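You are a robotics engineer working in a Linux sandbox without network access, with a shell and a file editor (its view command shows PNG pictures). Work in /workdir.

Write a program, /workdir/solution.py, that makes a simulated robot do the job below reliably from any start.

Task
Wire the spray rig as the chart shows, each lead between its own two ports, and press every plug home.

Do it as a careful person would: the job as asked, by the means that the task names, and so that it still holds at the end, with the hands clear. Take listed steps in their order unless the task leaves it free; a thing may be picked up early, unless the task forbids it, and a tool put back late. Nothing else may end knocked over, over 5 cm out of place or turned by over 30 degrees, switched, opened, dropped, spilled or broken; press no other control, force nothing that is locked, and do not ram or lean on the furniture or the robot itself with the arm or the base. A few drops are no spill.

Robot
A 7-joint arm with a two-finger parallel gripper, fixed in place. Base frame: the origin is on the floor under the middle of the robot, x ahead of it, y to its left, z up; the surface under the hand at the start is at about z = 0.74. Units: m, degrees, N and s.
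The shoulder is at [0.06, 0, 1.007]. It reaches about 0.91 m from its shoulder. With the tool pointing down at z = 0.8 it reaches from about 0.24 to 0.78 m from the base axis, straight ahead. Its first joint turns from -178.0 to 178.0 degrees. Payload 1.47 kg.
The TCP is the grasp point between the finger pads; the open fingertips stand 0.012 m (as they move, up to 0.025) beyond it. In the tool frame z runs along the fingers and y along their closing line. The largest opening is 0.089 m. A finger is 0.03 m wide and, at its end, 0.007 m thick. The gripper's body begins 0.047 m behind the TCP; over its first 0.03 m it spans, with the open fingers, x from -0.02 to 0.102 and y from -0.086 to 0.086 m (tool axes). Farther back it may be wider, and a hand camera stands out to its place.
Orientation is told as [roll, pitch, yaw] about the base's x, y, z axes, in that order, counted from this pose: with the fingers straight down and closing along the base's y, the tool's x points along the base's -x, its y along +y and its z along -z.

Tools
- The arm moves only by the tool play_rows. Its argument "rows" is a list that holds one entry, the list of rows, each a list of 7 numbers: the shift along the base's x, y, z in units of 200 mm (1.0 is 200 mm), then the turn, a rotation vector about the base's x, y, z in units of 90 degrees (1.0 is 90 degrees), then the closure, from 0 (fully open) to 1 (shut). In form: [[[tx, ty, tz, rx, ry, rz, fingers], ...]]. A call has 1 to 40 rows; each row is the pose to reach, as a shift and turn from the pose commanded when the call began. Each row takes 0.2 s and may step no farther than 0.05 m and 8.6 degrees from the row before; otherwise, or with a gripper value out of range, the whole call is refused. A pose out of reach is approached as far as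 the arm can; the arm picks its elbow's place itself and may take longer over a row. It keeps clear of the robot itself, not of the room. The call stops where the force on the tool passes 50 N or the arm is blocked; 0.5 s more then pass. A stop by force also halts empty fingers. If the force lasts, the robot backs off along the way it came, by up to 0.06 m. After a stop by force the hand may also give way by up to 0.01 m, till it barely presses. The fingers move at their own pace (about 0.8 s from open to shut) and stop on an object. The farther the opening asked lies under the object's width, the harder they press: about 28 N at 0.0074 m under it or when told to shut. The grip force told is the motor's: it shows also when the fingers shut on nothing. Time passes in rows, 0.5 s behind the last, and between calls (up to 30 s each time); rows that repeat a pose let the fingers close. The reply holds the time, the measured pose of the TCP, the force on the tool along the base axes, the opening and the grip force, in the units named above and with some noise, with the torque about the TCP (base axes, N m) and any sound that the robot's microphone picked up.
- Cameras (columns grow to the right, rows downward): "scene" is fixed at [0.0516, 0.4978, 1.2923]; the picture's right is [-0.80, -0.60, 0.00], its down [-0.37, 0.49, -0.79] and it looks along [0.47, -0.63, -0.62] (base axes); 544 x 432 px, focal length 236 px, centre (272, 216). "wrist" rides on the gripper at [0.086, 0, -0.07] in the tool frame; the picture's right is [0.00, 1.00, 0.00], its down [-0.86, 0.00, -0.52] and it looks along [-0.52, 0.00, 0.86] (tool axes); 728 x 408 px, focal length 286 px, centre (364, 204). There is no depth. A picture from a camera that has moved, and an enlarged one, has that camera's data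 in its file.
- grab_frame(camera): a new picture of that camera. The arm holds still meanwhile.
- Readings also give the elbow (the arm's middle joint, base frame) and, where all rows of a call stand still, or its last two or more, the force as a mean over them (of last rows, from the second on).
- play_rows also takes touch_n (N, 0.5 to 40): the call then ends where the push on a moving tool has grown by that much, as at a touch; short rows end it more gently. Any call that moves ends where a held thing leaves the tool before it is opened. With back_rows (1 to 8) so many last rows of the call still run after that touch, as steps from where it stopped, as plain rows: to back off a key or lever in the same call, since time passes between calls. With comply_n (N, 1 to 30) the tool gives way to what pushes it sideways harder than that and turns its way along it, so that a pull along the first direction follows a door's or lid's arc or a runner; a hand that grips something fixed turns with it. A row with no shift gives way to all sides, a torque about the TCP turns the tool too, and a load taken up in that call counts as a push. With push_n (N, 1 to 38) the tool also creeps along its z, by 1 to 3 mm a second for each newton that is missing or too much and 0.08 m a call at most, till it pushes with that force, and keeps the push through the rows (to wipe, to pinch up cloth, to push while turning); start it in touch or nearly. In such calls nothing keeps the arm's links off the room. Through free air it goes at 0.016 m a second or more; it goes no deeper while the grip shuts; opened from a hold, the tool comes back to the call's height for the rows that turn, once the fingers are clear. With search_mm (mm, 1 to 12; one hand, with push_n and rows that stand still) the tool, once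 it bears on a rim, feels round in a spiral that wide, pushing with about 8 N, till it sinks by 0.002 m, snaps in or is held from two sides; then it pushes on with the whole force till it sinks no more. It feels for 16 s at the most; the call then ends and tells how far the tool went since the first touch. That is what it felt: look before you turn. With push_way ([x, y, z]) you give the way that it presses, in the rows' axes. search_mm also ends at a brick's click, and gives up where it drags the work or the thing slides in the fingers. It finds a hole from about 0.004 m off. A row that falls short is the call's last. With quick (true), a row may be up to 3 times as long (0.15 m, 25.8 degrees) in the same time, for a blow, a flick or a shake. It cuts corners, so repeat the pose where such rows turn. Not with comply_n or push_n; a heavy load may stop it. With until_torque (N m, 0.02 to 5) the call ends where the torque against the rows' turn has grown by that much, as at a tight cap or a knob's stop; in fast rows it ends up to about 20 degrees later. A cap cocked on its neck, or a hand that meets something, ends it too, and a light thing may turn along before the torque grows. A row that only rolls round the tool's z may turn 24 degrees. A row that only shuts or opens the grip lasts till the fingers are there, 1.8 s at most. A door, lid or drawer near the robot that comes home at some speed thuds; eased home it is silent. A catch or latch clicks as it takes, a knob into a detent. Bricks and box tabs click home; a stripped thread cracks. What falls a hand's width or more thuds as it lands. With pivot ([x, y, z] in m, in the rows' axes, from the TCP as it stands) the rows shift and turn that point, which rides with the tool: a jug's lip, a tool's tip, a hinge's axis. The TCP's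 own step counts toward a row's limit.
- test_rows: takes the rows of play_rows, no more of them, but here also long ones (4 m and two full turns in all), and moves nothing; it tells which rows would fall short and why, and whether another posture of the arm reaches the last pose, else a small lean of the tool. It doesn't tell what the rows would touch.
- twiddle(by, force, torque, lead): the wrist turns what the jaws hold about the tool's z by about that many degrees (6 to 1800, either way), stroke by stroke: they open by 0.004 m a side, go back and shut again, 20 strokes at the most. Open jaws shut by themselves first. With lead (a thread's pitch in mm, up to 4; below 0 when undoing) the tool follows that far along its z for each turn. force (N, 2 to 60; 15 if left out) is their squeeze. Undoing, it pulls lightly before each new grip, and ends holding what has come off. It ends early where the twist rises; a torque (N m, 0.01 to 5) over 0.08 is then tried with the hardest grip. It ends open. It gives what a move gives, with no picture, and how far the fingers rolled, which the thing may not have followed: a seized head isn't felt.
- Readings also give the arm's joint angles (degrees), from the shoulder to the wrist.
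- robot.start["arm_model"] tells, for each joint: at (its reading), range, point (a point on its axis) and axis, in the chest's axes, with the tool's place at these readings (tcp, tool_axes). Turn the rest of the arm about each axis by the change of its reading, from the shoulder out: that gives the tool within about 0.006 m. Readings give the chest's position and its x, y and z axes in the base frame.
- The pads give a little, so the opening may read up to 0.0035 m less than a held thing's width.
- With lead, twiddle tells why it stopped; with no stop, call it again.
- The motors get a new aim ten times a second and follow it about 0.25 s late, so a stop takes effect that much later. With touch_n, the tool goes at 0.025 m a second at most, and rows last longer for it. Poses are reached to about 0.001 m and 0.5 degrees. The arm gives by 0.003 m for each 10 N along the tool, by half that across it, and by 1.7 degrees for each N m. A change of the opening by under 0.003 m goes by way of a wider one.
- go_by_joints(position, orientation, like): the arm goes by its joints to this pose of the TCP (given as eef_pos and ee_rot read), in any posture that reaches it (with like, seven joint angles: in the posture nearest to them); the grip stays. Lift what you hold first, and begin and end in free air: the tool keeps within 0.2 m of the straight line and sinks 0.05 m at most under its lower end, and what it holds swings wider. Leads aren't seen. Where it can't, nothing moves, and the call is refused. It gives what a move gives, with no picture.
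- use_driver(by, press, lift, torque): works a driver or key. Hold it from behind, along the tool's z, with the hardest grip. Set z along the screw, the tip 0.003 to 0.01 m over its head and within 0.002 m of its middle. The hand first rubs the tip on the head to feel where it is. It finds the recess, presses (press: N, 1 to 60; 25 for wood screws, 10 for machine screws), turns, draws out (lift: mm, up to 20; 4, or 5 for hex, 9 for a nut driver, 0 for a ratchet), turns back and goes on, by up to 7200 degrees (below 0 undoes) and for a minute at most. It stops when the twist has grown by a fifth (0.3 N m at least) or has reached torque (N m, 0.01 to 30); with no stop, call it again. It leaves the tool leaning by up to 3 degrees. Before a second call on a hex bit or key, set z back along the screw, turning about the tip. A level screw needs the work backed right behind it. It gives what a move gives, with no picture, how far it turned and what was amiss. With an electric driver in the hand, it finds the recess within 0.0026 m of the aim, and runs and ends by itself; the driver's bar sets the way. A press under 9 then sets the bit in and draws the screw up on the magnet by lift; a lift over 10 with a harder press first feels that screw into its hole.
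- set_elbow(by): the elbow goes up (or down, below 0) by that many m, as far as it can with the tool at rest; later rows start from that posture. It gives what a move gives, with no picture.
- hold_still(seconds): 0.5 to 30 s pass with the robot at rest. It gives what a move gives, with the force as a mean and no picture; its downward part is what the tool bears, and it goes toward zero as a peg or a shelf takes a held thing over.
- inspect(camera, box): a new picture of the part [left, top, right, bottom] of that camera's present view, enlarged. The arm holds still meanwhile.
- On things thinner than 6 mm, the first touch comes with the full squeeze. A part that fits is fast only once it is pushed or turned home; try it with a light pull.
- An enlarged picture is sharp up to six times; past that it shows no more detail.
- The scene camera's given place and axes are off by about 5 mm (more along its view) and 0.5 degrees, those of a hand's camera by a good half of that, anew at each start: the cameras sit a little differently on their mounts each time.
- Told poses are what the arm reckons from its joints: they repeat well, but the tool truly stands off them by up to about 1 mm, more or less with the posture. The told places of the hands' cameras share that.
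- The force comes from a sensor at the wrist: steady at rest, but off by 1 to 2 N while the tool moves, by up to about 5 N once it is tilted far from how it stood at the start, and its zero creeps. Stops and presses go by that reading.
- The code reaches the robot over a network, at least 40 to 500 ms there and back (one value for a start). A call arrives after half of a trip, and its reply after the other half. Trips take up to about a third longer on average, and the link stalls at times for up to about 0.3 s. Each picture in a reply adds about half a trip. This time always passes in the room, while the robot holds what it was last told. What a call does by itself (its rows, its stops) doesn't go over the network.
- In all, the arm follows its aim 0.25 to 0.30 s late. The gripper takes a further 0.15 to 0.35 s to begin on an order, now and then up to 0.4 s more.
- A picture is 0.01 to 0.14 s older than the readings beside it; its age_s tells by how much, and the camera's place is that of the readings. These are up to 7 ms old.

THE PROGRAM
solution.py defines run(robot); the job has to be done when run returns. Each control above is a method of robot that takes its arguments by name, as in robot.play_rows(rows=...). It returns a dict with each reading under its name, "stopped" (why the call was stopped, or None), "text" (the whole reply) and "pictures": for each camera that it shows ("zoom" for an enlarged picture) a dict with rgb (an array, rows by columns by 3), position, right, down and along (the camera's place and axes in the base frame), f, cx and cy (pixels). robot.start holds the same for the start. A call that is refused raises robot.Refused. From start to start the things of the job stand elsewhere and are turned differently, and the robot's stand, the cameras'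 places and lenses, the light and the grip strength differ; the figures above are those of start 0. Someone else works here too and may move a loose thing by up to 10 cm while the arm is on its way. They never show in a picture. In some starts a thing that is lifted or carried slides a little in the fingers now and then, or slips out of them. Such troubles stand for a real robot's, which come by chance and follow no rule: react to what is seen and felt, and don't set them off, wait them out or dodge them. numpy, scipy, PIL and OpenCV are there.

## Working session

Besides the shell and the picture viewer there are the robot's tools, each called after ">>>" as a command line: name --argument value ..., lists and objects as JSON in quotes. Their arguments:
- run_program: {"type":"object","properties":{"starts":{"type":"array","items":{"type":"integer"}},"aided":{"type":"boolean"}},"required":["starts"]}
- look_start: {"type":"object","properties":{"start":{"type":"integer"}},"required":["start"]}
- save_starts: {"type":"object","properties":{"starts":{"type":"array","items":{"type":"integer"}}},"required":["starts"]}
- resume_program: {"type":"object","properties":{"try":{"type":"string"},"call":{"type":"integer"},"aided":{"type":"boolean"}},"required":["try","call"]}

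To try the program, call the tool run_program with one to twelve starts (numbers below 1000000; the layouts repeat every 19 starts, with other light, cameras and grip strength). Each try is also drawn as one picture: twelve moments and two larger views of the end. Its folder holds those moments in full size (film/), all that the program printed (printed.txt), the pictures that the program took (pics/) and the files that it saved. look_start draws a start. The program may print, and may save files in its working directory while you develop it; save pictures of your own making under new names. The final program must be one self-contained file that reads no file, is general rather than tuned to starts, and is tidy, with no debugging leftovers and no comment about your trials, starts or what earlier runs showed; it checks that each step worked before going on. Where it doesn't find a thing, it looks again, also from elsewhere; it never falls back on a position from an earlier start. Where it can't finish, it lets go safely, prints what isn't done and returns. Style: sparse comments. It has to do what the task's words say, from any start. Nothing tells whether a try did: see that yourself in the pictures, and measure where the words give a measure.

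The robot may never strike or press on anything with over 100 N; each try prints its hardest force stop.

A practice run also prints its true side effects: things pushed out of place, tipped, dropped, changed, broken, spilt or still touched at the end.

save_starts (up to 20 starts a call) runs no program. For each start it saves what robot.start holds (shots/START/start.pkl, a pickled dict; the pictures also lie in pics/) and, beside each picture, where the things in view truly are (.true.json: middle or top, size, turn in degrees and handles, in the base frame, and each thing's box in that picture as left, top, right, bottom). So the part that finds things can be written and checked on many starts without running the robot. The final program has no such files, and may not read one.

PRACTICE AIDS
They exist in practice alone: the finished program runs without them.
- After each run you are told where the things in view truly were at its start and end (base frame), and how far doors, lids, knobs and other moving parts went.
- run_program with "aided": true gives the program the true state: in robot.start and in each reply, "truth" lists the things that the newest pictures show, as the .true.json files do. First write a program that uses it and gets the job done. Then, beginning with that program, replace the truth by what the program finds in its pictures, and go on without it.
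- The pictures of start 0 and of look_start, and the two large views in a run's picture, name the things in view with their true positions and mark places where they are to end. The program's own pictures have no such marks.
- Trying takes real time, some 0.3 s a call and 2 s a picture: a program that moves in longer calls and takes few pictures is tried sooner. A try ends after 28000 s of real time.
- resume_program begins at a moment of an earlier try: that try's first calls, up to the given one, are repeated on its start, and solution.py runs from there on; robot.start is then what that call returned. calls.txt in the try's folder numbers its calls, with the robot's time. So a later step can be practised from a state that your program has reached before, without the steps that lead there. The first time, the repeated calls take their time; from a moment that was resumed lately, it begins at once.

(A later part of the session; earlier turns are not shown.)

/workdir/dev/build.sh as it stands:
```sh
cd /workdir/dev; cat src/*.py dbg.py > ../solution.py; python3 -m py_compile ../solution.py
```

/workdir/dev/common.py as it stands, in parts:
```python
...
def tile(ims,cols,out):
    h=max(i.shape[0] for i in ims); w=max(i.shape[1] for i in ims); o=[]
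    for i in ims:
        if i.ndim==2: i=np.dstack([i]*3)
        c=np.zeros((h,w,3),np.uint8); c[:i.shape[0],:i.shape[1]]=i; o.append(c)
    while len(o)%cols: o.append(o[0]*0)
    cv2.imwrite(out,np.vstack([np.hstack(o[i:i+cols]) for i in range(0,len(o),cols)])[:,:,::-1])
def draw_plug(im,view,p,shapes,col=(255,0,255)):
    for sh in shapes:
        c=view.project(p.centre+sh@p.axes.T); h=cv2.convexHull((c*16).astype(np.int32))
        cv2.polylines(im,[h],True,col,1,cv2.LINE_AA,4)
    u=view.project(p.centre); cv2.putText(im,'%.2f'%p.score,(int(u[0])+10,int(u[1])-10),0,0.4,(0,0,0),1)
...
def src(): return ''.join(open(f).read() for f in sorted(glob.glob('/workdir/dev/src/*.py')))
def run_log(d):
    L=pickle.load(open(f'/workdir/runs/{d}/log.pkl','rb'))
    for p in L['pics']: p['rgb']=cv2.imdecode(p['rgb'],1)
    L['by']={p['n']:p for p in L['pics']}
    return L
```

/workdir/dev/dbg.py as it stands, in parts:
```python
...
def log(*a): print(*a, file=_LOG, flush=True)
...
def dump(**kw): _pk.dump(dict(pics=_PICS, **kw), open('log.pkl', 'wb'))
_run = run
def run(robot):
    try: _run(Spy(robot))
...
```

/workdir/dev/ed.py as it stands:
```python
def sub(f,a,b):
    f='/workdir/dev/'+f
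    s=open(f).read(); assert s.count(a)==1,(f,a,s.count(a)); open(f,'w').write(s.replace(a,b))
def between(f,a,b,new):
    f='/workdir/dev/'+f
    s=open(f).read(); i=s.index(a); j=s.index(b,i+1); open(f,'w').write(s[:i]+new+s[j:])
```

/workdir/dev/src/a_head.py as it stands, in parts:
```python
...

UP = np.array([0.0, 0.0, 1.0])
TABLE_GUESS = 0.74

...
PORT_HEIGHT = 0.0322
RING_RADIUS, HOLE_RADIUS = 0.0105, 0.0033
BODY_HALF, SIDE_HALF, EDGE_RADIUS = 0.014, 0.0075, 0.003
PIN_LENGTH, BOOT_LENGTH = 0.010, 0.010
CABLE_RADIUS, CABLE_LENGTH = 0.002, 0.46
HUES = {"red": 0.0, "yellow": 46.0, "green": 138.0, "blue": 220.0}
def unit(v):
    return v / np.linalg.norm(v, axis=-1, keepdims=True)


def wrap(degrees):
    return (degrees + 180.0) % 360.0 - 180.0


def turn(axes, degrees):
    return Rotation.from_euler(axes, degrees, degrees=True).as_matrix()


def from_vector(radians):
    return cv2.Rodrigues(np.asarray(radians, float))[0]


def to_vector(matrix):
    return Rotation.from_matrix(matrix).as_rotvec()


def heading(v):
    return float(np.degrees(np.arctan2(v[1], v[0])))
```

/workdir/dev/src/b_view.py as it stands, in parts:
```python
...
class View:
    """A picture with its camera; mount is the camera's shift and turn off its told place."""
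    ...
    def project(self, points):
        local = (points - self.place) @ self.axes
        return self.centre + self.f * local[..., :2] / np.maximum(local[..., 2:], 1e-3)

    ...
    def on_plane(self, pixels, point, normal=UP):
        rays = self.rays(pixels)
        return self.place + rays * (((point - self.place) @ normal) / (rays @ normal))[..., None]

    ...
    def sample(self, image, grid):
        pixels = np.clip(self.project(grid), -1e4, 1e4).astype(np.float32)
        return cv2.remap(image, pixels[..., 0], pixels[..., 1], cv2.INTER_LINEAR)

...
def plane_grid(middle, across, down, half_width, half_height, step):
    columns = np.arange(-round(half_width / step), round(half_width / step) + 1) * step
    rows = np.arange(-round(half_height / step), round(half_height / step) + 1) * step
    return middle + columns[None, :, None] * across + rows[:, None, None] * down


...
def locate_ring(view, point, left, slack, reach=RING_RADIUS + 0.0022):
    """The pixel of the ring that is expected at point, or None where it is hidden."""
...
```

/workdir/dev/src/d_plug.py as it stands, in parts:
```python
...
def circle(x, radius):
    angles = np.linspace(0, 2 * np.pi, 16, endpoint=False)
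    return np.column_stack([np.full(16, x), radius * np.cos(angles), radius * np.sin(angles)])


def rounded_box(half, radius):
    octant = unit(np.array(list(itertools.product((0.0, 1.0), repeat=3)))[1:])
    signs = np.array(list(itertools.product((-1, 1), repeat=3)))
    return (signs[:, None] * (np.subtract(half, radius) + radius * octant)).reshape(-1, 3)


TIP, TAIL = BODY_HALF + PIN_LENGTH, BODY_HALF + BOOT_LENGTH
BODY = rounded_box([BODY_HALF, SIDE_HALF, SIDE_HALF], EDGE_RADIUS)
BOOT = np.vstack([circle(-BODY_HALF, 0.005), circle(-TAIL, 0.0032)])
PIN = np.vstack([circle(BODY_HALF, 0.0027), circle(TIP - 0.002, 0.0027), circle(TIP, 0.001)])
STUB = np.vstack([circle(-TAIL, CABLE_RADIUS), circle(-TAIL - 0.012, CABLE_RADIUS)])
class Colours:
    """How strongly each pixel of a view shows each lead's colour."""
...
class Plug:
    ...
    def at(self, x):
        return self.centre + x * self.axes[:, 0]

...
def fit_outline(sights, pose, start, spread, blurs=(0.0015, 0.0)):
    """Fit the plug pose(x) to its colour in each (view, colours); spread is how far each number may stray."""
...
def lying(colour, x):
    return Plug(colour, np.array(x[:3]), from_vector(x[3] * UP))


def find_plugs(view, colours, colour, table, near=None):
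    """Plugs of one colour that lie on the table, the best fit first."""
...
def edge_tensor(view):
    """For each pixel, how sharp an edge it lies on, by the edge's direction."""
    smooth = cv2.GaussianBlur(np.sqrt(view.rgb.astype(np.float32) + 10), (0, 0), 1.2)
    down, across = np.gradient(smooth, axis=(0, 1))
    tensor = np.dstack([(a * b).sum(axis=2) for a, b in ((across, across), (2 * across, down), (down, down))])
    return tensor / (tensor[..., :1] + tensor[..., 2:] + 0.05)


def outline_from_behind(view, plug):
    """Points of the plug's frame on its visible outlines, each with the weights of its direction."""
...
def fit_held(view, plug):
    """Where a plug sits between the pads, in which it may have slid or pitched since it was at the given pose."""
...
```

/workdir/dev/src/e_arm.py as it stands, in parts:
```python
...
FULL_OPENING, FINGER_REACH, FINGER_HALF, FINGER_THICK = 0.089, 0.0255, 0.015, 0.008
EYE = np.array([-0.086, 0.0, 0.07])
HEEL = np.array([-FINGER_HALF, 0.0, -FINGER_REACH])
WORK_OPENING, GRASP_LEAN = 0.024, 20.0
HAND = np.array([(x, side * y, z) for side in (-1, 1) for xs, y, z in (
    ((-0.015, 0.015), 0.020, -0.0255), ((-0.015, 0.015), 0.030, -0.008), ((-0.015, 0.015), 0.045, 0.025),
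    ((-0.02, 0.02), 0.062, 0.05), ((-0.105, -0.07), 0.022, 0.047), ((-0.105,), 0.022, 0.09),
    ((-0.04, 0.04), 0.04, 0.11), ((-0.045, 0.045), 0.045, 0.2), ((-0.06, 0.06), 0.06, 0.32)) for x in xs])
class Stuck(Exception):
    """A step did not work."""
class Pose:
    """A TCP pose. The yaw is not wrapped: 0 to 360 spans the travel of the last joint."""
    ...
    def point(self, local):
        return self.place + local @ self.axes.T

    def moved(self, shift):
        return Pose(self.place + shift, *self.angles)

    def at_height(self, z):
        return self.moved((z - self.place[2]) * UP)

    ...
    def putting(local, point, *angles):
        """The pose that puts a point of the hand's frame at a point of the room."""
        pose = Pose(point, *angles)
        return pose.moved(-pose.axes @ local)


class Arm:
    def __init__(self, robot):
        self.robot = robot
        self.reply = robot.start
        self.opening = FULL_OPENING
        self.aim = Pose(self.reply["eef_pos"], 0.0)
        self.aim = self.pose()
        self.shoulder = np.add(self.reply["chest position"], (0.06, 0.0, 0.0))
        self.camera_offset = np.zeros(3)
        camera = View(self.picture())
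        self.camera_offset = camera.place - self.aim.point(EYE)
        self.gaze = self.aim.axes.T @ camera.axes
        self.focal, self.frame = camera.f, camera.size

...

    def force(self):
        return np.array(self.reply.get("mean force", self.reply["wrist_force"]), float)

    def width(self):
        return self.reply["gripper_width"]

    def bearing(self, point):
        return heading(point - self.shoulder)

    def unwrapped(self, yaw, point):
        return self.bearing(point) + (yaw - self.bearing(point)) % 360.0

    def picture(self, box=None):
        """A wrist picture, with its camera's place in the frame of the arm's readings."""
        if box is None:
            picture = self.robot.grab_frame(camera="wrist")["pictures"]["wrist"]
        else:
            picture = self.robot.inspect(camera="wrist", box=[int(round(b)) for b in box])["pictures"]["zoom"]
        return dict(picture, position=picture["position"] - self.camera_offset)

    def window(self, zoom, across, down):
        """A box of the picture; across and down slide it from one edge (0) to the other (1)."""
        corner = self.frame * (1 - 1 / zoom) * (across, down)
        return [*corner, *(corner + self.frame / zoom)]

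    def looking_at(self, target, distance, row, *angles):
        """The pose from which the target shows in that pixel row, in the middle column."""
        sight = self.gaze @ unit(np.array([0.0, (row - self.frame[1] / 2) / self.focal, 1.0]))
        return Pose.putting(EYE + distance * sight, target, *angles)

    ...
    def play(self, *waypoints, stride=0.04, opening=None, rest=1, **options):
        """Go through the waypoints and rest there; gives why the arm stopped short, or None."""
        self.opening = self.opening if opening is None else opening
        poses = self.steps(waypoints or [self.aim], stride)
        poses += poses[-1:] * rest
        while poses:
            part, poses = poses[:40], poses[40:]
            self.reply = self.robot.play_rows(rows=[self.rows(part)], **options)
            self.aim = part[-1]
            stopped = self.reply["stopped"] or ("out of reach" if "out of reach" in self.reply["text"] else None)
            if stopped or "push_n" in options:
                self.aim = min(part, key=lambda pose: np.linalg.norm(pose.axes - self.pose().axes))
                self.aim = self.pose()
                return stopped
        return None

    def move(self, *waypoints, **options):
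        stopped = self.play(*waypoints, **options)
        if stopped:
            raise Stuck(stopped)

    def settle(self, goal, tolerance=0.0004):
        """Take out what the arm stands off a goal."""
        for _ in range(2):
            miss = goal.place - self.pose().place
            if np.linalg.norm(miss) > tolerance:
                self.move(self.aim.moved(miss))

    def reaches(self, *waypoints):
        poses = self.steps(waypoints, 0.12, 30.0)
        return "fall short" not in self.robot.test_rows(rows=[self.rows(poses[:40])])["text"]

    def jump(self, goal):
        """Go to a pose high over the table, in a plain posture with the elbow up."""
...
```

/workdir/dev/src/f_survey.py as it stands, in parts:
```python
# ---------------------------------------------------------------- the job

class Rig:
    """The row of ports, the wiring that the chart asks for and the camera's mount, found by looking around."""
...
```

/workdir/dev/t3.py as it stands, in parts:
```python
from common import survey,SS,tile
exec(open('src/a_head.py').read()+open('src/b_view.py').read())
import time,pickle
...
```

View /workdir/dev/a.png

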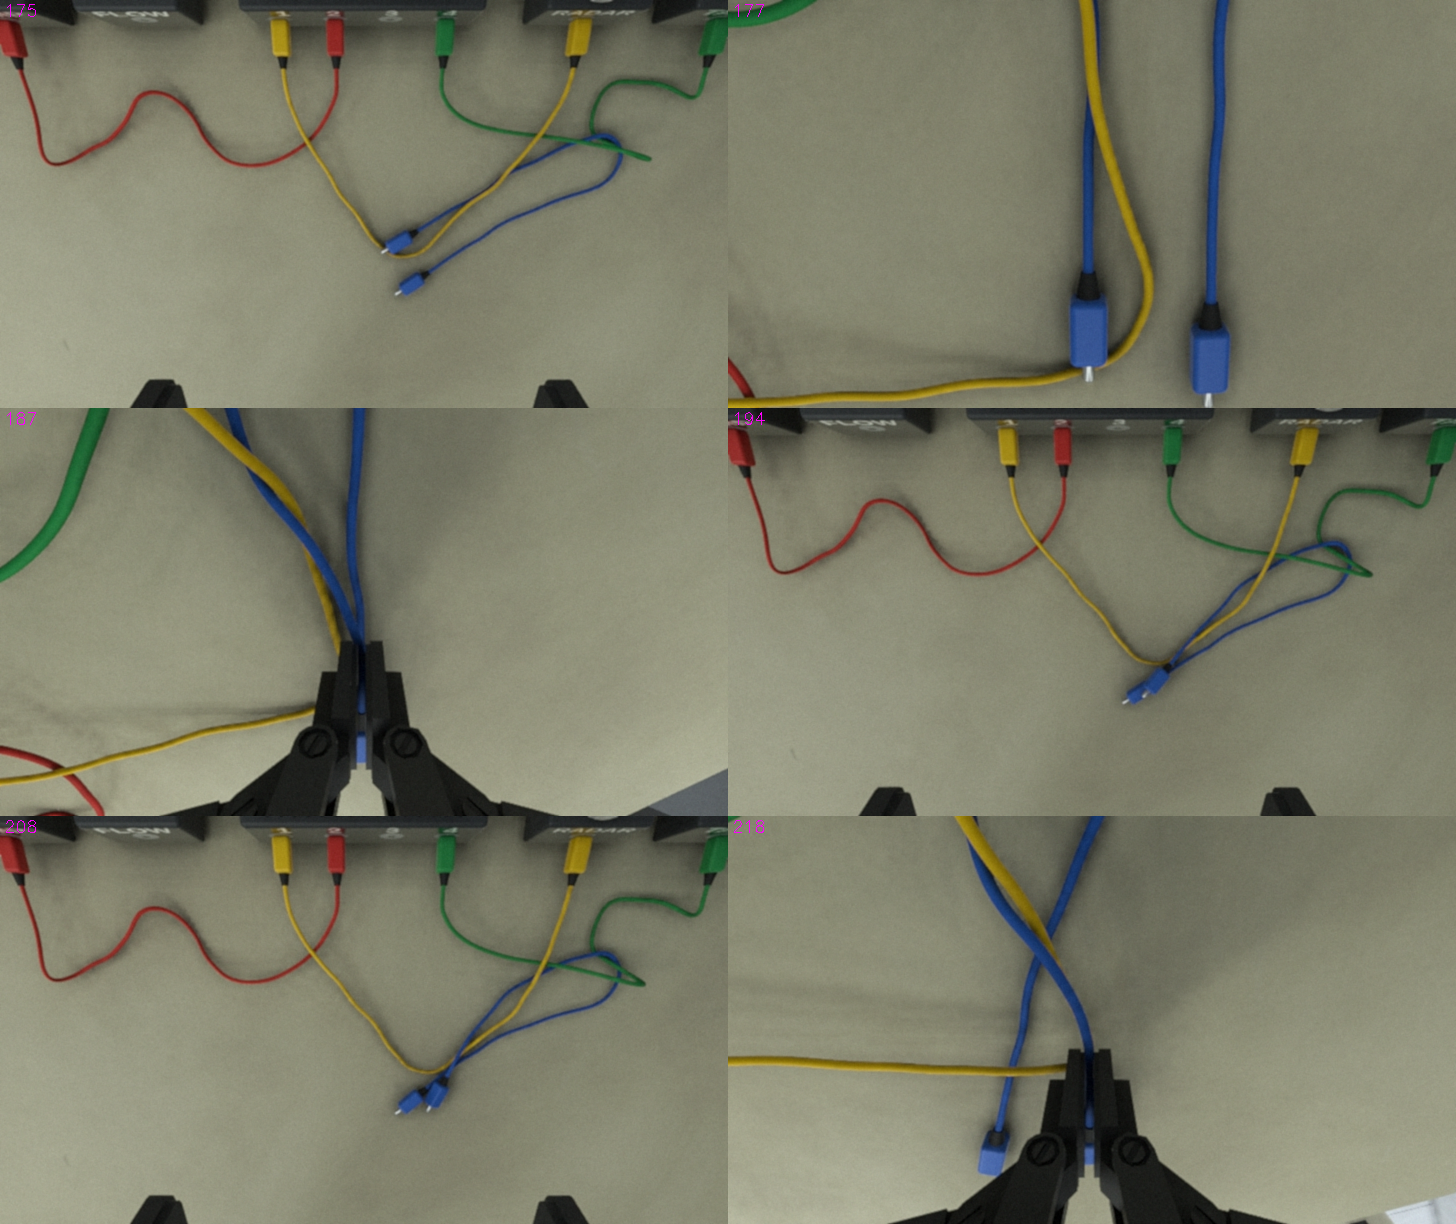

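```bash
cd /workdir/dev; cat > t7.py <<'E'
from common import *
exec(src())
from scipy.optimize import minimize
np.set_printoptions(precision=2,suppress=True,linewidth=200)
D=[]
for r in ('007_start2','007_start5'):
    L=run_log(r); lines=open(f'../runs/{r}/log.txt').read().split('\n')
    for i,l in enumerate(lines):
        if l.startswith('grip'):
            pic=L['by'][int(lines[i-1].split()[0][1:])]; v0=View(pic); v=View(pic,L['mount'])
            H=v0.axes@turn('xyz',[148.87,0,90]).T; tcp=v0.place-H@EYE; A=H@turn('y',20)
            D.append((v,Plug('x',tcp+H@HEEL+A@[.017,0,.0068],A),cv2.GaussianBlur(edge_tensor(v),(0,0),1.5)))
def setd(d):
    global BODY,BOOT,STUB,TAIL
    d=d/1000; TAIL=d[6]
    BODY=rounded_box(d[:3],d[3]); BOOT=np.vstack([circle(-d[0],d[4]),circle(-TAIL,d[5])]); STUB=np.vstack([circle(-TAIL,d[7]),circle(-TAIL-.012,d[7])])
def sc(d):
    setd(d); t=0
    for v,p,S in D:
        pts,w=outline_from_behind(v,p); sh=np.array(list(itertools.product([0],np.arange(-14,15)*1e-4,np.arange(-10,11)*1e-4)))@p.axes.T
        t+=(v.sample(S,p.centre+sh[:,None]+pts@p.axes.T)*w).sum(2).mean(1).max()
    return t/len(D)
d=np.array([14,7.5,7.5,3,5,3.2,24,2.]); print(sc(d))
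for it in range(3):
    for k in range(8):
        o=[(sc(d+np.eye(8)[k]*e),e) for e in (-.3,-.2,-.1,0,.1,.2,.3)]; d[k]+=max(o)[1]
    print(d,sc(d))
ims=[]
for v,p,S in D:
    q=fit_held(v,p); print((q.centre-p.centre)@p.axes*1000,np.degrees(to_vector(p.axes.T@q.axes))[1].round(1),((q.at(.024)-p.centre)@p.axes*1000)[2].round(2),round(q.score,2))
    im=v.rgb.copy(); draw_plug(im,v,q,(BODY,BOOT,STUB)); ims.append(im[:,250:480])
tile(ims[:12],6,'a.png')
E
python3 t7.py
```

```text
0.6713103793747066
[14.   7.2  7.6  2.9  4.9  2.9 24.2  2. ] 0.7494163373807415
[13.8  7.2  7.6  2.8  4.9  2.9 24.1  2. ] 0.754000228075001
[13.7  7.2  7.6  2.8  4.9  2.9 24.1  2. ] 0.7542311935386372
[0.16 0.2  0.31] 0.0 0.31 0.82
[0.16 0.2  0.31] -0.3 0.43 0.83
[0.11 0.2  0.22] -0.3 0.34 0.81
[-0.11  0.2   0.22] -0.6 0.46 0.82
[-0.02  0.2   0.4 ] -0.3 0.52 0.65
[-0.22  0.2   0.45] 0.3 0.33 0.78
[0.   0.2  0.45] 0.0 0.45 0.69
[0.16 0.2  0.31] -0.3 0.43 0.79
[0.16 0.2  0.31] -0.3 0.43 0.81
[0.18 0.2  0.36] -0.6 0.6 0.82
[1.19 0.19 0.57] 1.4 -0.03 0.79
[0.46 0.2  0.89] 2.0 0.05 0.83
[0.94 0.19 0.53] -0.6 0.77 0.71
[0.9  0.09 0.44] -0.9 0.8 0.81
[0.54 0.2  0.62] 0.0 0.62 0.76
[0.88 0.19 0.39] -0.9 0.75 0.78
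[-0.43  0.81  0.46] 0.0 0.46 0.76
[-0.46  0.71  0.42] 0.0 0.42 0.82
[-0.41  0.71  0.51] -0.6 0.75 0.75
[-0.63  0.71  0.51] -0.6 0.75 0.83
[0.89 0.69 0.37] -0.6 0.61 0.84
[0.86 0.79 0.33] -0.6 0.57 0.84
[0.51 0.8  0.52] -0.3 0.64 0.82
[0.29 0.8  0.53] -0.3 0.65 0.83
[0.98 0.69 0.55] -0.3 0.67 0.83
[0.63 0.7  0.74] -0.3 0.86 0.84
[0.29 0.7  0.53] 0.0 0.53 0.84
[0.33 0.7  0.61] -0.3 0.73 0.85
[0.24 0.8  0.44] 0.0 0.44 0.78
[0.04 0.7  0.49] 0.0 0.49 0.82
[0.46 0.7  0.43] -0.3 0.55 0.81
[0.26 0.7  0.48] -0.3 0.6 0.84
```

View /workdir/dev/a.png

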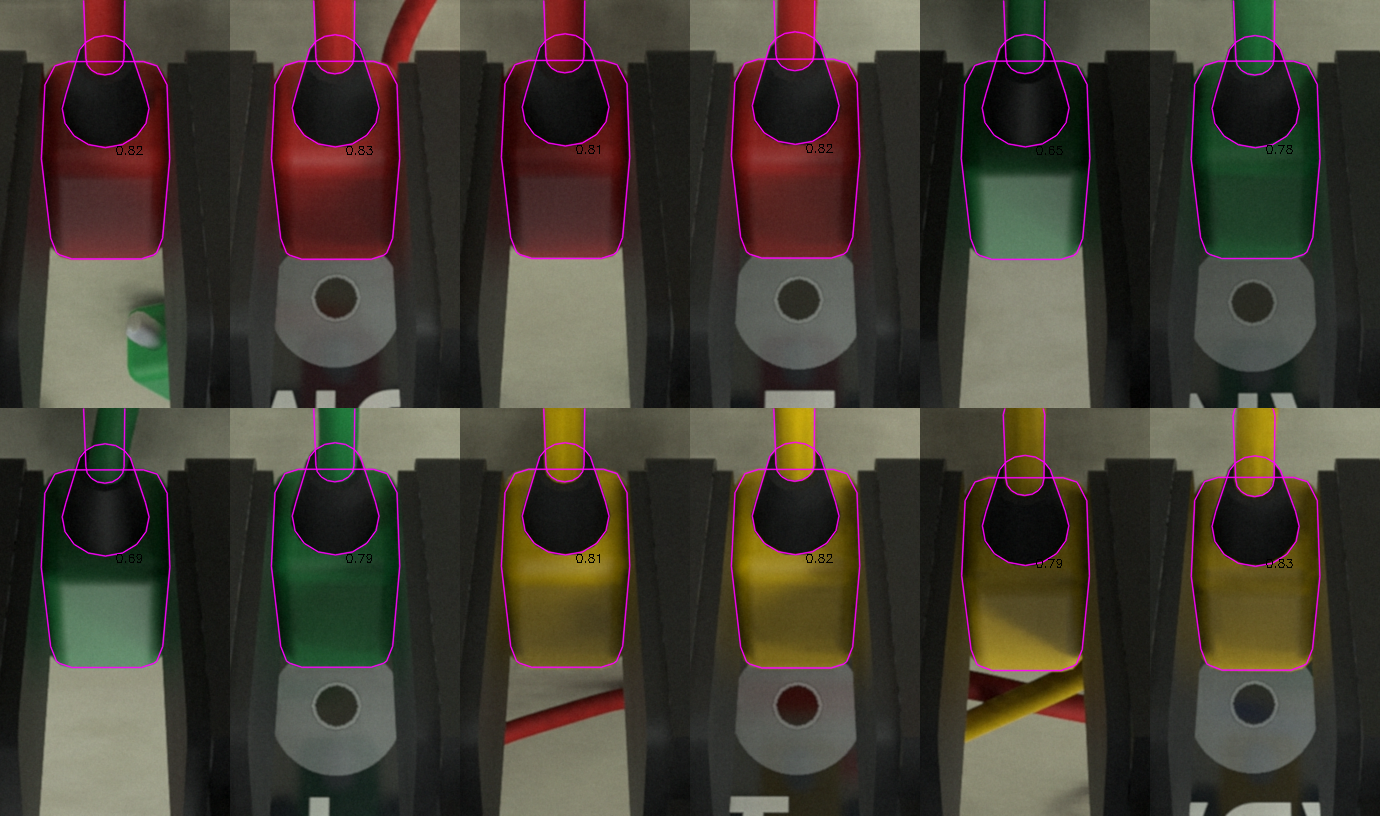

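```bash
cd /workdir/dev; python3 - <<'E'
from ed import *
sub('src/d_plug.py',"BODY = rounded_box([BODY_HALF, SIDE_HALF, SIDE_HALF], EDGE_RADIUS)","BODY = rounded_box([BODY_HALF - 0.0002, SIDE_HALF - 0.0003, SIDE_HALF], EDGE_RADIUS)")
sub('src/d_plug.py',"circle(-BODY_HALF, 0.005), circle(-TAIL, 0.0032)","circle(-BODY_HALF, 0.0049), circle(-TAIL, 0.0029)")
sub('src/a_head.py',"0.014, 0.0075, 0.003","0.014, 0.0075, 0.0028")
E
cat > ../solution.py <<'E'
import numpy as np
def run(robot):
    def go(d,n,**kw):
        rows=[[*(np.array(d)*min(i+1,n)/n/0.2),0,0,0,1] for i in range(n+2)]
        r=robot.play_rows(rows=[rows],**kw); S['p']=np.array(r['eef_pos']); return r
    S={'p':np.array(robot.start['eef_pos'])}; p0=S['p'].copy()
    def show(t,r): print(t,((S['p']-p0)*1000).round(1),r.get('mean force',r['wrist_force']),r.get('heard'),(r['stopped'] or '')[:60])
    for k,off in enumerate([(0,0),(1.5,0),(2.5,0),(0,2),(0,-2),(3.5,0)]):
        go(p0+np.r_[0,off]/1000-S['p'],3)
        r=go([.028,0,0],19,touch_n=17); show(off,r)
        if k==0:
            for i in range(9): show(' pull',go([-.002,0,0],2))
        if not r.get('heard'):
            r=robot.play_rows(rows=[[[0,0,0,0,0,0,1]]*5],push_n=18,search_mm=4,push_way=[1,0,0]); show(' search',r); print(r['text'].split('\n')[-2:])
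        go([p0[0]-S['p'][0]-.005,0,0],10)
E
```

```text
(no output)
```

>>> resume_program --try "007_start5" --call 36

```text
start 5: the program ran to its end; ended at 150 s after 28 calls; force stops 0; side effects: wr green lead b is still touched; picture: runs/008_start5/film.png
truly, at the start (base frame, m): red lead middle [0.58, 0.019, 0.743]; red plug middle [0.536, -0.117, 0.747], turned -26.0 degrees; red plug middle [0.584, -0.124, 0.747], turned -36.0 degrees; blue lead middle [0.47, -0.349, 0.743]; blue plug middle [0.438, -0.21, 0.747], turned -167.0 degrees; blue plug middle [0.486, -0.207, 0.747], turned -170.0 degrees; yellow lead middle [0.419, 0.101, 0.743]; yellow plug middle [0.481, -0.027, 0.747], turned 9.0 degrees; yellow plug middle [0.52, 0.001, 0.747], turned 55.0 degrees; green lead middle [0.589, -0.336, 0.743]; green plug middle [0.562, -0.196, 0.747], turned -42.0 degrees; green plug middle [0.61, -0.195, 0.747], turned -20.0 degrees
truly, at the end (base frame, m): red lead middle [0.58, 0.019, 0.743]; red plug middle [0.536, -0.117, 0.747], turned -26.0 degrees; red plug middle [0.584, -0.124, 0.747], turned -36.0 degrees; blue lead middle [0.47, -0.349, 0.743]; yellow lead middle [0.419, 0.101, 0.743]; yellow plug middle [0.481, -0.027, 0.747], turned 9.0 degrees; yellow plug middle [0.52, 0.001, 0.747], turned 55.0 degrees; green lead middle [0.607, -0.43, 0.748]; green plug middle [0.641, -0.46, 0.773], turned -174.0 degrees; torch middle [0.87, -0.7, 0.762], turned -55.0 degrees; wiring chart middle [0.874, -0.152, 0.918], turned -91.0 degrees
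(0, 0) [17.9 -0.9 -0.1] [-1.3, -1.7, -1.3] snap stopped in row 19: the force on the tool changed by as much 
 pull [17.8 -0.5 -0.2] [3.44, -4.79, -3.17] None 
 pull [17.7 -0.5 -0.2] [6.11, -5.36, -4.06] None 
 pull [15.9 -0.3 -0.2] [7.68, -6.7, -4.26] None 
 pull [11.4 -0.5  0. ] [3.84, -4.96, -3.21] None 
 pull [ 8.8 -0.6  0. ] [-0.03, -2.39, -0.88] pop 
 pull [6.5 0.4 0.1] [-0.33, 0.58, -0.14] None 
 pull [4.2 0.8 0.9] [-0.33, 0.28, -0.06] None 
 pull [2.4 0.4 0.6] [-0.24, 0.4, -0.2] None 
 pull [0.6 0.5 0.3] [-0.25, 0.41, -0.1] None 
(1.5, 0) [17.7 -0.6  0.2] [-1.1, -1.5, -1.2] snap stopped in row 19: the force on the tool changed by as much 
(2.5, 0) [18.1 -0.5  0.2] [-1.8, 0.3, -0.4] snap stopped in row 20: the force on the tool changed by as much 
(0, 2) [18.  -0.9  1. ] [-1.7, 0.5, -0.1] snap stopped in row 19: the force on the tool changed by as much 
(0, -2) [ 9.9 -1.  -1.1] [-2.4, 1.3, 1.8] None stopped in row 13: the force on the tool changed by as much 
 search [ 9.9 -1.  -1.1] [-9.04, 2.15, 3.31] snap stopped in row 5: it sank and bears again, or is held from t
['heard: snap', 'stopped in row 5: it sank and bears again, or is held from two sides; the commanded pose is now the measured one']
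(3.5, 0) [19.3 -0.6  2. ] [-1.0, 0.7, -0.1] snap stopped in row 20: the force on the tool changed by as much
```

```bash
cd /workdir/dev; python3 - <<'E'
from ed import *
between('src/e_arm.py',"    def force(self):","    def width(self):",'''    def heard(self, sound):
        return sound in str(self.reply.get("heard"))

''')
sub('src/e_arm.py',"""        self.opening = FULL_OPENING
        self.aim = Pose(self.reply""","""        self.opening = FULL_OPENING
        self.popped = False
        self.aim = Pose(self.reply""")
sub('src/e_arm.py',"""            self.aim = part[-1]
""","""            self.aim = part[-1]
            self.popped |= self.heard("pop")
""")
between('src/e_arm.py',"    def settle(","    def reaches(",'''    def settle(self, goal, tolerance=0.0009):
        """Take out what the arm stands off a goal."""
        for _ in range(3):
            miss = goal.place - self.pose().place
            if np.linalg.norm(miss) > tolerance:
                self.move(self.aim.moved(0.7 * miss))

''')
sub('src/e_arm.py',"""    def looking_at(""","""    def window_on(self, zoom, pixel):
        return self.window(zoom, *np.clip((pixel / self.frame * zoom - 0.5) / (zoom - 1), 0, 1))

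    def looking_at(""")
sub('src/e_arm.py',"WORK_OPENING, GRASP_LEAN = 0.024, 20.0\n","")
sub('src/f_survey.py',"# ---------------------------------------------------------------- the job\n","# ---------------------------------------------------------------- the rig and the table\n")
E
cat > src/g_job.py <<'E'
class Scene:
    """The loose plugs in some views, and the places of the table that each lead covers."""

    def __init__(self, rig):
        self.rig = rig
        self.plugs = {colour: [] for colour in HUES}
        self.points = {colour: np.zeros((0, 3)) for colour in HUES}

    def add(self, view, plugged, wanted):
        rig, colours = self.rig, Colours(view)
        taken = [view.on_plane(view.project(plug.centre), (rig.table + SIDE_HALF) * UP) for plug in plugged]

        def loose(place):
            return rig.standoff(place) > -0.05 and all(np.linalg.norm(place - other) > 0.012 for other in taken)

        for colour in HUES:
            points = view.on_plane(np.argwhere(colours.mask[colour])[:, ::-1], (rig.table + 0.004) * UP)
            points = np.vstack([self.points[colour], points[rig.standoff(points) > -0.06]])
            self.points[colour] = np.unique(np.round(points * FLAT, 3), axis=0)
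        for colour in wanted:
            known = self.plugs[colour]
            known += [plug for plug in find_plugs(view, colours, colour, rig.table, loose)
                      if all(np.linalg.norm(plug.centre - other.centre) > 0.013 for other in known)]
        return self

    def foreign(self, colour):
        return np.vstack([points for name, points in self.points.items() if name != colour])

    def clutter(self, colour, centre, yaw, opening):
        """Square millimetres of lead where the fingers would come down, not counting what they are to take."""
        count = 0
        for name, points in self.points.items():
            along, across, _ = np.abs((points - centre) @ turn("z", yaw)).T
            under = (along < FINGER_HALF + 0.001) & (across < opening / 2 + FINGER_THICK)
            count += np.count_nonzero(under & ((name != colour) | (across > opening / 2 + 0.002)))
        return count

    def hemmed_in(self, plug):
        return self.clutter(plug.colour, plug.at(-0.003), plug.yaw, PLUG_OPENING) > 12

    def buried(self, plug):
        """Whether another lead runs over the plug, or another plug leaves no room for a finger."""
        along, across, _ = ((self.foreign(plug.colour) - plug.centre) @ plug.axes).T
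        over = (along > -BODY_HALF) & (along < TIP) & (np.abs(across) < np.where(along < BODY_HALF, 0.005, 0.002))
        beside = [np.abs((other.centre - plug.centre) @ plug.axes)
                  for plugs in self.plugs.values() for other in plugs if other is not plug]
        return np.count_nonzero(over) > 10 or any(x < 0.028 and y < 0.027 for x, y, _ in beside)

    def cable(self, plug, step=0.005):
        """(length, place, direction) along a plug's cable, as far as it can be followed."""
        points, place, way = self.points[plug.colour], plug.at(-TAIL) * FLAT, -plug.axes[:, 0]
        for length in np.arange(step, 0.7 * CABLE_LENGTH, step):
            offsets = points - place
            distance = np.linalg.norm(offsets, axis=1)
            ahead = offsets[(distance > 0.004) & (distance < 0.02) & (offsets @ way > 0.75 * distance)]
            if len(ahead) < 4:
                return
            way = unit(np.median(unit(ahead), axis=0))
            place = place + step * way
            close = points[np.linalg.norm(points - place, axis=1) < 0.009]
            if len(close) > 10:
                middle = close.mean(axis=0)
                tangent = np.linalg.svd(close - middle, full_matrices=False)[2][0]
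                yield length, middle, tangent * np.sign(tangent @ way)


# ---------------------------------------------------------------- the job

PLUG_OPENING, CABLE_OPENING = 0.024, 0.016
GRASP_LEAN, HEEL_BACK = 20.0, BODY_HALF + 0.003
PRESS_FORCE, SNAG_FORCE = 17.0, 5.0
HOME_GAP = 0.002
ROUNDS = 45


class Job:
    def __init__(self, arm):
        self.arm, self.rig = arm, Rig(arm)
        self.colour_of = {port: colour for colour, ports in self.rig.wiring.items() for port in ports}
        self.home = set()
        self.scene = Scene(self.rig)
        self.grip = None
        self.attempts = []

    def seated(self, port, gap=0.0):
        rig = self.rig
        return Plug(self.colour_of[port], rig.ports[port] - (BODY_HALF + gap) * rig.inward, turn("z", rig.yaw))

    def free_ports(self, colour):
        return [port for port in self.rig.wiring[colour] if port not in self.home]

    def tried(self, kind, place):
        return sum(kind == k and np.linalg.norm(place - p) < 0.02 for k, p in self.attempts)

    # ------------------------------------------------------------ looking

    def view(self, box=None):
        return View(self.arm.picture(box), self.rig.mount)

    def go_above(self, standoff=0.16, side=0.0):
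        arm, rig = self.arm, self.rig
        if arm.aim.place[2] < rig.table + 0.2:
            arm.play(arm.aim.at_height(rig.table + 0.2).moved(-0.03 * rig.inward), rest=0)
        target = rig.middle - standoff * rig.inward + side * rig.left - PORT_HEIGHT * UP
        arm.jump(arm.looking_at(target, 0.48, 135, 180 + rig.yaw, -8))

    def look_for_plugs(self):
        """Look down on the table, from further places while plugs are missing."""
        self.scene = Scene(self.rig)
        plugged = [self.seated(port) for port in self.home]
        for standoff, side in ((0.16, 0.0), (0.2, 0.25), (0.2, -0.25), (0.34, 0.0)):
            wanted = [colour for colour in HUES if len(self.scene.plugs[colour]) < len(self.free_ports(colour))]
            if wanted and not any(self.scene.plugs.values()):
                self.go_above(standoff, side)
                self.scene = Scene(self.rig).add(self.view(self.arm.window(1.5, 0.5, 0.0)), plugged, wanted)

    def close_look(self, place, yaw, wanted):
        self.arm.move(self.arm.looking_at(place, 0.26, 100, yaw), opening=PLUG_OPENING, rest=3)
        view = self.view(self.arm.window(2.25, 0.5, 0.04))
        return Scene(self.rig).add(view, [self.seated(port) for port in self.home], wanted)

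    def look_at_grip(self):
        """Measure the held plug in the hand's frame; gives the view."""
        pose, view = self.arm.pose(), self.view(self.arm.window(3.4, 0.5, 0.73))
        plug = fit_held(view, Plug(self.grip.colour, pose.point(self.grip.centre), pose.axes @ self.grip.axes))
        sides = plane_grid(plug.centre, plug.axes[:, 0], plug.axes[:, 1], BODY_HALF, 0.006, 0.001)
        shown = {name: view.sample(cover, sides).mean() for name, cover in Colours(view).cover.items()}
        log('grip', ((plug.centre - pose.place) @ pose.axes - self.grip.centre) @ self.grip.axes * 1000, np.degrees(to_vector(pose.axes.T @ plug.axes))[1].round(1), round(plug.score, 2), shown[plug.colour])
        if plug.score < 0.45 or max(shown, key=shown.get) != plug.colour or shown[plug.colour] < 0.03:
            raise Stuck("the plug does not sit well in the fingers")
        self.grip = Plug(plug.colour, (plug.centre - pose.place) @ pose.axes, pose.axes.T @ plug.axes)
        return view

    def gap_seen(self, port, whole):
        """How far a port's plug stands off the face; None where the port holds none."""
        home = self.seated(port)
        view = self.view(self.arm.window_on(5, whole.project(home.centre)))
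        sights = [(view, Colours(view))]

        def pose(x):
            return Plug(home.colour, home.centre + home.axes @ x[:3], home.axes @ from_vector(x[3:]))

        spread = np.array([0.008, 0.001, 0.0005, 0.5, 0.03, 0.06])
        plug = max((fit_outline(sights, pose, np.array([-gap, 0, 0, 0.2, 0, 0]), spread) for gap in (0, 0.007)),
                   key=lambda fit: fit.score)
        offset = (home.centre - plug.centre) @ home.axes
        log('seen', port, offset * 1000, round(plug.score, 2))
        return offset[0] if plug.score > 0.45 and offset[0] < PIN_LENGTH and np.hypot(*offset[1:]) < 0.004 else None

    # ------------------------------------------------------------ planning

    def clearance(self, pose):
        """How far the hand stays off the rig and the plugs in it."""
        points = pose.point(HAND)
        overhang = np.interp(points[:, 2] - self.rig.table, (0.07, 0.08, 0.16, 0.18), (0, 0.005, 0.005, 0.08))
        room = (self.rig.standoff(points) + overhang).min()
        for port in self.home:
            body = self.rig.ports[port] - np.linspace(0.005, 0.05, 6)[:, None] * self.rig.inward
            room = min(room, np.linalg.norm(points[:, None] - body, axis=2).min() - 0.018)
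        return room

    def grasp_pose(self, plug, lean=GRASP_LEAN):
        heel = plug.at(-HEEL_BACK) * FLAT + self.rig.table * UP
        return Pose.putting(HEEL, heel, self.arm.unwrapped(plug.yaw, plug.centre), lean)

    def port_for(self, plug):
        """The port that leaves no loop in the lead."""
        other = next((other for other in self.scene.plugs[plug.colour] if other is not plug), plug)
        on_left = np.cross(plug.axes[:, 0] + other.axes[:, 0], plug.centre - other.centre)[2] > 0
        return self.free_ports(plug.colour)[0 if on_left else -1]

    def choose(self):
        """What to do next, and to which plug. Those by the rig go first, before cables come to lie over them."""
        options = []
        for colour in HUES:
            free = len(self.free_ports(colour))
            for plug in self.scene.plugs[colour][:free]:
                rank = self.rig.standoff(plug.centre) + 0.15 * free
                if self.clearance(self.grasp_pose(plug)) < 0.003:
                    options.append((rank - 0.8, self.draw_free, plug))
                elif self.scene.buried(plug):
                    options += [(rank + 0.25, self.draw_free, plug), (rank + 0.9, self.wire, plug)]
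                else:
                    options += [(rank + 0.08 * self.scene.hemmed_in(plug), self.wire, plug),
                                (rank + 0.5, self.draw_free, plug)]
        log('STEP', [(round(float(c), 2), a.__name__[0], p.colour[0], p.centre[:2].round(3).tolist(), round(p.yaw), round(float(p.score), 2)) for c, a, p in sorted(options, key=lambda o: o[0])])
        if not options:
            raise Stuck("no loose plug is in sight")
        return min(options, key=lambda o: o[0] + 0.45 * self.tried(o[1], o[2].centre))[1:]

    def cable_hold(self, plug):
        """The nearest good place along a plug's cable for the hand to take it: (length, place, pose)."""
        holds = []
        for length, place, way in self.scene.cable(plug):
            cost = (length + 0.1 * self.tried("hold", place)
                    + 0.004 * self.scene.clutter(plug.colour, place, heading(way), CABLE_OPENING))
            for flip in (180, 0):
                pose = Pose(place + (self.rig.table + FINGER_REACH) * UP, self.arm.unwrapped(heading(way) + flip, place))
                if length > 0.022 and self.clearance(pose) > 0:
                    holds.append((cost + 1e-4 * abs(pose.angles[0] - self.arm.bearing(place) - 180), length, place, pose))
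        if not holds:
            raise Stuck(f"the {plug.colour} lead cannot be taken hold of")
        return min(holds, key=lambda hold: hold[0])[1:]

    def open_spot(self, plug, pose, length):
        """Where to take a hand that holds a lead, length behind its plug, so that the plug ends in the open."""
        arm, rig = self.arm, self.rig
        twins = [other.at(np.linspace(-TAIL, TIP, 7)[:, None]) * FLAT
                 for other in self.scene.plugs[plug.colour] if other is not plug]
        others = cKDTree(np.vstack([self.scene.foreign(plug.colour), rig.ports * FLAT, *twins]))
        anchors = [self.seated(port).at(-TAIL) for port in self.home if self.colour_of[port] == plug.colour]
        rod, stiff, spots = (plug.centre - pose.place) * FLAT, length < 0.04, []
        for direction in range(0, 360, 20):
            way, trailing, crossed = turn("z", direction)[:, 0], rod, 0
            for distance in np.arange(0.02, 0.33, 0.02) if stiff or way @ unit(rod) < 0.3 else ():
                place = pose.place + distance * way
                crossed += others.query(place * FLAT)[0] < 0.015
                trailing = unit(trailing - 0.02 * way) * min(np.linalg.norm(trailing - 0.02 * way), length + TAIL)
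                if not 0.3 < np.hypot(*place[:2]) < 0.72 or any(
                        np.linalg.norm(place - anchor) > CABLE_LENGTH - length - 0.04 for anchor in anchors):
                    continue
                for end in [turn("z", angle) @ rod for angle in (0, -50, 50, -100, 100)] if stiff else [trailing]:
                    swing = wrap(heading(end) - heading(rod)) * (length < 0.1)
                    goal = Pose(place, *pose.angles + (swing, 0, 0))
                    if abs(goal.angles[0] - arm.bearing(place) - 180) > 165 or self.clearance(goal) < 0.01:
                        continue
                    left = lying(plug.colour, [*(place + end) * FLAT, np.radians(heading(end))])
                    cramped = (max(0.045 - others.query(left.centre)[0], 0)
                               + 2 * max(0.035 - self.clearance(self.grasp_pose(left)), 0)
                               + 0.01 * (abs(wrap(left.yaw - arm.bearing(left.centre))) < 25))
                    spots.append((abs(distance - 0.05) + 0.0003 * abs(swing) + 0.02 * crossed + 8 * cramped, goal))
        return min(spots, key=lambda spot: spot[0], default=(0, pose.moved(-0.05 * rig.inward)))[1]

    def facing(self, port, gap, stance, aside=0.0):
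        """The pose that holds the plug in line with a port, its body a gap off the face."""
        turns, roll = stance
        lean = np.degrees(to_vector(self.grip.axes)[1])
        return Pose.putting(self.grip.centre, self.seated(port, gap).centre + aside, self.rig.yaw + 360 * turns, lean, roll)

    def route(self, port, height):
        """A way to a port and the stance there; the hand rolls about the pin where reach asks for it."""
        arm, rig = self.arm, self.rig
        lifted = arm.aim.at_height(rig.table + height)
        clear = lifted.moved(-max(0.12 - rig.standoff(lifted.place), 0) * rig.inward)
        nearest = int(arm.aim.angles[0] - rig.yaw > 180)
        for stance in itertools.product((nearest, 1 - nearest), (0, -15, 15, -30, 30, -42, 42)):
            way = [lifted, clear, self.facing(port, 0.09, stance).at_height(lifted.place[2])]
            beyond = self.facing(port, -0.015, stance)
            if arm.reaches(*way, Pose(beyond.place, *beyond.angles + (8 * stance[0] - 4, 0, 0))):
                return way, stance
        raise Stuck("the port is out of reach")

    # ------------------------------------------------------------ handling

    def take(self, pose, opening, lift):
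        """Feel down to the table at a grasp pose, and shut the fingers with their tips that far above it."""
        arm = self.arm
        arm.move(pose.moved(0.1 * UP), pose.moved(0.06 * UP), opening=opening, rest=0)
        arm.move(pose.moved(0.02 * UP), touch_n=4, rest=2)
        arm.settle(pose.moved(0.02 * UP))
        arm.play(arm.aim.moved(-0.024 * UP), stride=0.002, touch_n=2.5)
        short = arm.pose().place[2] - pose.place[2]
        log('short', round(short, 4), lift)
        if short > 0.006:
            raise Stuck("the fingers came down on something")
        arm.move(arm.aim.moved(max(lift - short, 0.0016 if short > 0.002 else 0.0008) * UP))
        arm.move(opening=0.0, rest=2)

    def let_go(self):
        arm = self.arm
        if arm.opening == 0:
            arm.play(opening=max(CABLE_OPENING, arm.width() + 0.009), rest=2)
        self.grip = None
        if arm.aim.place[2] < self.rig.table + 0.1:
            arm.play(arm.aim.moved(0.05 * arm.aim.axes[:, 2]), touch_n=SNAG_FORCE, rest=0)

    def lower(self):
        """Bring the fingertips down to the table, or on to what lies there."""
        arm = self.arm
        drop = arm.aim.point(HAND)[:, 2].min() - self.rig.table - 0.002
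        if drop > 0.003:
            arm.play(arm.aim.moved(-drop * UP), stride=0.004, touch_n=3)

    def put_down(self):
        """Lay a held plug in the open, and leave whatever else the fingers have."""
        arm, rig = self.arm, self.rig
        if self.grip and arm.width() > 0.002:
            arm.play(arm.aim.moved(-max(0.06 - rig.standoff(arm.aim.place), 0) * rig.inward), stride=0.005)
            arm.play(Pose(arm.aim.place, *arm.aim.angles[:2]).at_height(rig.table + 0.075), touch_n=SNAG_FORCE)
            held = Plug(self.grip.colour, arm.aim.place + 0.005 * arm.aim.axes[:, 0], arm.aim.axes)
            arm.play(self.open_spot(held, arm.aim, 0.0), touch_n=SNAG_FORCE)
            self.lower()
        self.let_go()

    def draw_free(self, plug):
        """Take a plug by its cable and bring it out into the open."""
        arm = self.arm
        length, place, pose = self.cable_hold(plug)
        self.attempts.append(("hold", place))
        goal = self.open_spot(plug, pose, length)
        log('DRAW', plug.colour, length, place, pose.angles[0], goal.place, goal.angles[0])
        offsets = self.close_look(place + self.rig.table * UP, pose.angles[0], []).points[plug.colour] - place
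        offsets = offsets[np.linalg.norm(offsets, axis=1) < 0.011]
        if len(offsets) < 20:
            raise Stuck("the cable is no longer where it was")
        self.take(pose.moved(np.median(offsets @ pose.axes[:, 1]) * pose.axes[:, 1]), CABLE_OPENING, 0.0)
        if not 0.001 < arm.width() < 0.006:
            raise Stuck("the fingers did not shut on the cable alone")
        arm.play(arm.aim.moved(0.03 * UP), arm.aim.moved(0.03 * UP + 0.4 * (goal.place - pose.place)),
                 goal.moved(0.03 * UP), touch_n=SNAG_FORCE)
        log('pic', self.arm.picture() is None)
        self.lower()
        self.let_go()

    def pick(self, plug):
        arm = self.arm
        scene = self.close_look(plug.centre, self.grasp_pose(plug).angles[0], [plug.colour])
        plug = next((p for p in scene.plugs[plug.colour] if np.linalg.norm(p.centre - plug.centre) < 0.012), None)
        if plug is None or self.clearance(self.grasp_pose(plug)) < 0:
            raise Stuck("the plug no longer lies as it did")
        lean, lift = (GRASP_LEAN / 2, 2 * CABLE_RADIUS + 0.0005) if scene.hemmed_in(plug) else (GRASP_LEAN, 0.0)
        self.take(self.grasp_pose(plug, lean), PLUG_OPENING, lift)
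        if abs(arm.width() - 2 * SIDE_HALF) > 0.002:
            raise Stuck("the fingers did not shut on the plug alone")
        pose = arm.pose()
        self.grip = Plug(plug.colour, (plug.centre - pose.place) @ pose.axes * (1, 0, 1), turn("y", lean))
        arm.move(arm.aim.moved(0.012 * UP), stride=0.005, rest=2)
        self.look_at_grip()

    def gap_felt(self):
        if self.arm.width() < 0.011:
            raise Stuck("the plug left the fingers")
        return self.rig.standoff(self.arm.pose().point(self.grip.centre)) - BODY_HALF

    def push(self):
        arm = self.arm
        arm.play(arm.aim.moved((self.gap_felt() + 0.013) * self.rig.inward), stride=0.0015, touch_n=PRESS_FORCE)
        log('GAP', round(self.gap_felt(), 4), arm.heard("snap"))
        return arm.heard("snap")

    def press_home(self):
        """Press the held plug in: feel for the hole where the pin meets the rim, and step back where the fingers bear."""
        arm, inward = self.arm, self.rig.inward
        if self.push():
            return True
        if self.gap_felt() > 0.006:
            arm.play(rest=4, push_n=PRESS_FORCE, search_mm=4, push_way=inward.tolist())
            log('SEARCH', round(self.gap_felt(), 4), arm.heard("snap"))
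            if arm.heard("snap"):
                return True
        back = (arm.pose().point(HAND[HAND[:, 2] < 0]) - self.rig.middle) @ inward
        if self.gap_felt() < 0.006 and back.max() > -0.0015:
            arm.move(opening=PLUG_OPENING)
            arm.move(arm.aim.moved(-0.006 * inward), stride=0.003)
            self.grip.centre = self.grip.at(0.006)
            arm.move(opening=0.0, rest=2)
            if self.push():
                return True
        return self.gap_felt() < HOME_GAP

    def wire(self, plug):
        arm, rig, port = self.arm, self.rig, self.port_for(plug)
        self.pick(plug)
        way, stance = self.route(port, 0.1)
        log('CONNECT', plug.colour, port, stance)
        arm.move(*way, self.facing(port, 0.032, stance), touch_n=SNAG_FORCE, rest=3)
        for _ in range(3):
            view = self.look_at_grip()
            if not 0 < self.facing(port, 0, stance).angles[1] < 34:
                raise Stuck("the plug has turned in the fingers")
            hole = locate_ring(view, rig.ports[port], rig.left, 0.003, 0.006)
            aside = 0.0 if hole is None else view.on_plane(hole, rig.middle, rig.inward) - rig.ports[port]
            log('aside', aside)
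            ready = self.facing(port, PIN_LENGTH + 0.006, stance, aside)
            arm.move(ready, touch_n=SNAG_FORCE, rest=2)
            arm.settle(ready)
            if self.press_home():
                self.home.add(port)
                self.let_go()
                return
            arm.move(ready, self.facing(port, 0.032, stance), stride=0.005, rest=3)
        raise Stuck("the plug did not go in")

    def reseat(self, port, gap):
        """Take a plug that stands proud of its port and press it in again."""
        arm, axes = self.arm, turn("y", GRASP_LEAN)
        grip = self.grip = Plug(self.colour_of[port], HEEL + axes @ (HEEL_BACK, 0, SIDE_HALF), axes)
        try:
            way, stance = self.route(port, 0.18)
            pose = self.facing(port, gap, stance)
        finally:
            self.grip = None
        arm.move(*way, pose.moved(0.06 * pose.axes[:, 2]), opening=PLUG_OPENING + 0.004)
        arm.move(pose, touch_n=4)
        arm.move(opening=0.0, rest=2)
        self.grip = grip
        if not self.press_home():
            raise Stuck("the plug did not go in")
        self.home.add(port)
        self.let_go()

    def check_ports(self):
        """Look at each plug that should be home, and press in one that is not; True where all were."""
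        self.arm.popped = False
        self.go_above()
        whole = self.view()
        gaps = {port: self.gap_seen(port, whole) for port in sorted(self.home)}
        self.home -= {port for port, gap in gaps.items() if gap is None}
        for port in sorted(self.home):
            if gaps[port] > HOME_GAP and self.tried("reseat", self.rig.ports[port]) < 2:
                self.attempts.append(("reseat", self.rig.ports[port]))
                self.arm.popped = True
                self.home.remove(port)
                self.reseat(port, gaps[port])
                return False
        return len(self.home) == len(gaps)

    def finish(self):
        """Work until every plug is seen to be home; gives whether that came about."""
        for _ in range(ROUNDS):
            try:
                wired = len(self.home) == len(self.colour_of)
                if wired or self.arm.popped:
                    if self.check_ports() and wired:
                        return True
                    continue
                self.look_for_plugs()
                action, plug = self.choose()
                self.attempts.append((action, plug.centre))
                action(plug)
            except (Stuck, self.arm.robot.Refused) as trouble:
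                log('STUCK', trouble)
                self.put_down()
        return False


def run(robot):
    arm = Arm(robot)
    try:
        job = Job(arm)
    except (Stuck, robot.Refused) as trouble:
        print(f"Nothing is wired: {trouble}.")
        return
    _STATE['job'] = job
    if job.finish():
        print("All plugs are home.")
    else:
        arm.play(arm.aim.at_height(job.rig.table + 0.25))
        print("Not done:", ", ".join(f"{len(job.free_ports(colour))} {colour} plug(s)" for colour in HUES
                                     if job.free_ports(colour)) or "the last check of the plugs")
E
python3 - <<'E'
from ed import *
sub('src/a_head.py',"UP = np.array([0.0, 0.0, 1.0])\n","UP, FLAT = np.array([0.0, 0.0, 1.0]), np.array([1.0, 1.0, 0.0])\n")
sub('dbg.py',"_run = run\n","_run = run; ROUNDS = 22\n")
E
cat > sm.sh <<'E'
for d in /workdir/runs/$1*; do echo "== $(basename $d)"; awk '/^  #/{n=$1} /^(CONNECT|DRAW|STUCK|SEARCH)/{print n, $0} /^GAP.*False/{print n,$0} /heard: [^s]/{print n,"HEARD",substr($0,index($0,"heard"),20)} /^short/{if($2>0.0015||$3>0)print n,$0}' $d/log.txt | cut -c1-130 | sed 's/CONNECT //' | tr '\n' ';'; echo; done
E
sh build.sh
```

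```text
(no output)
```

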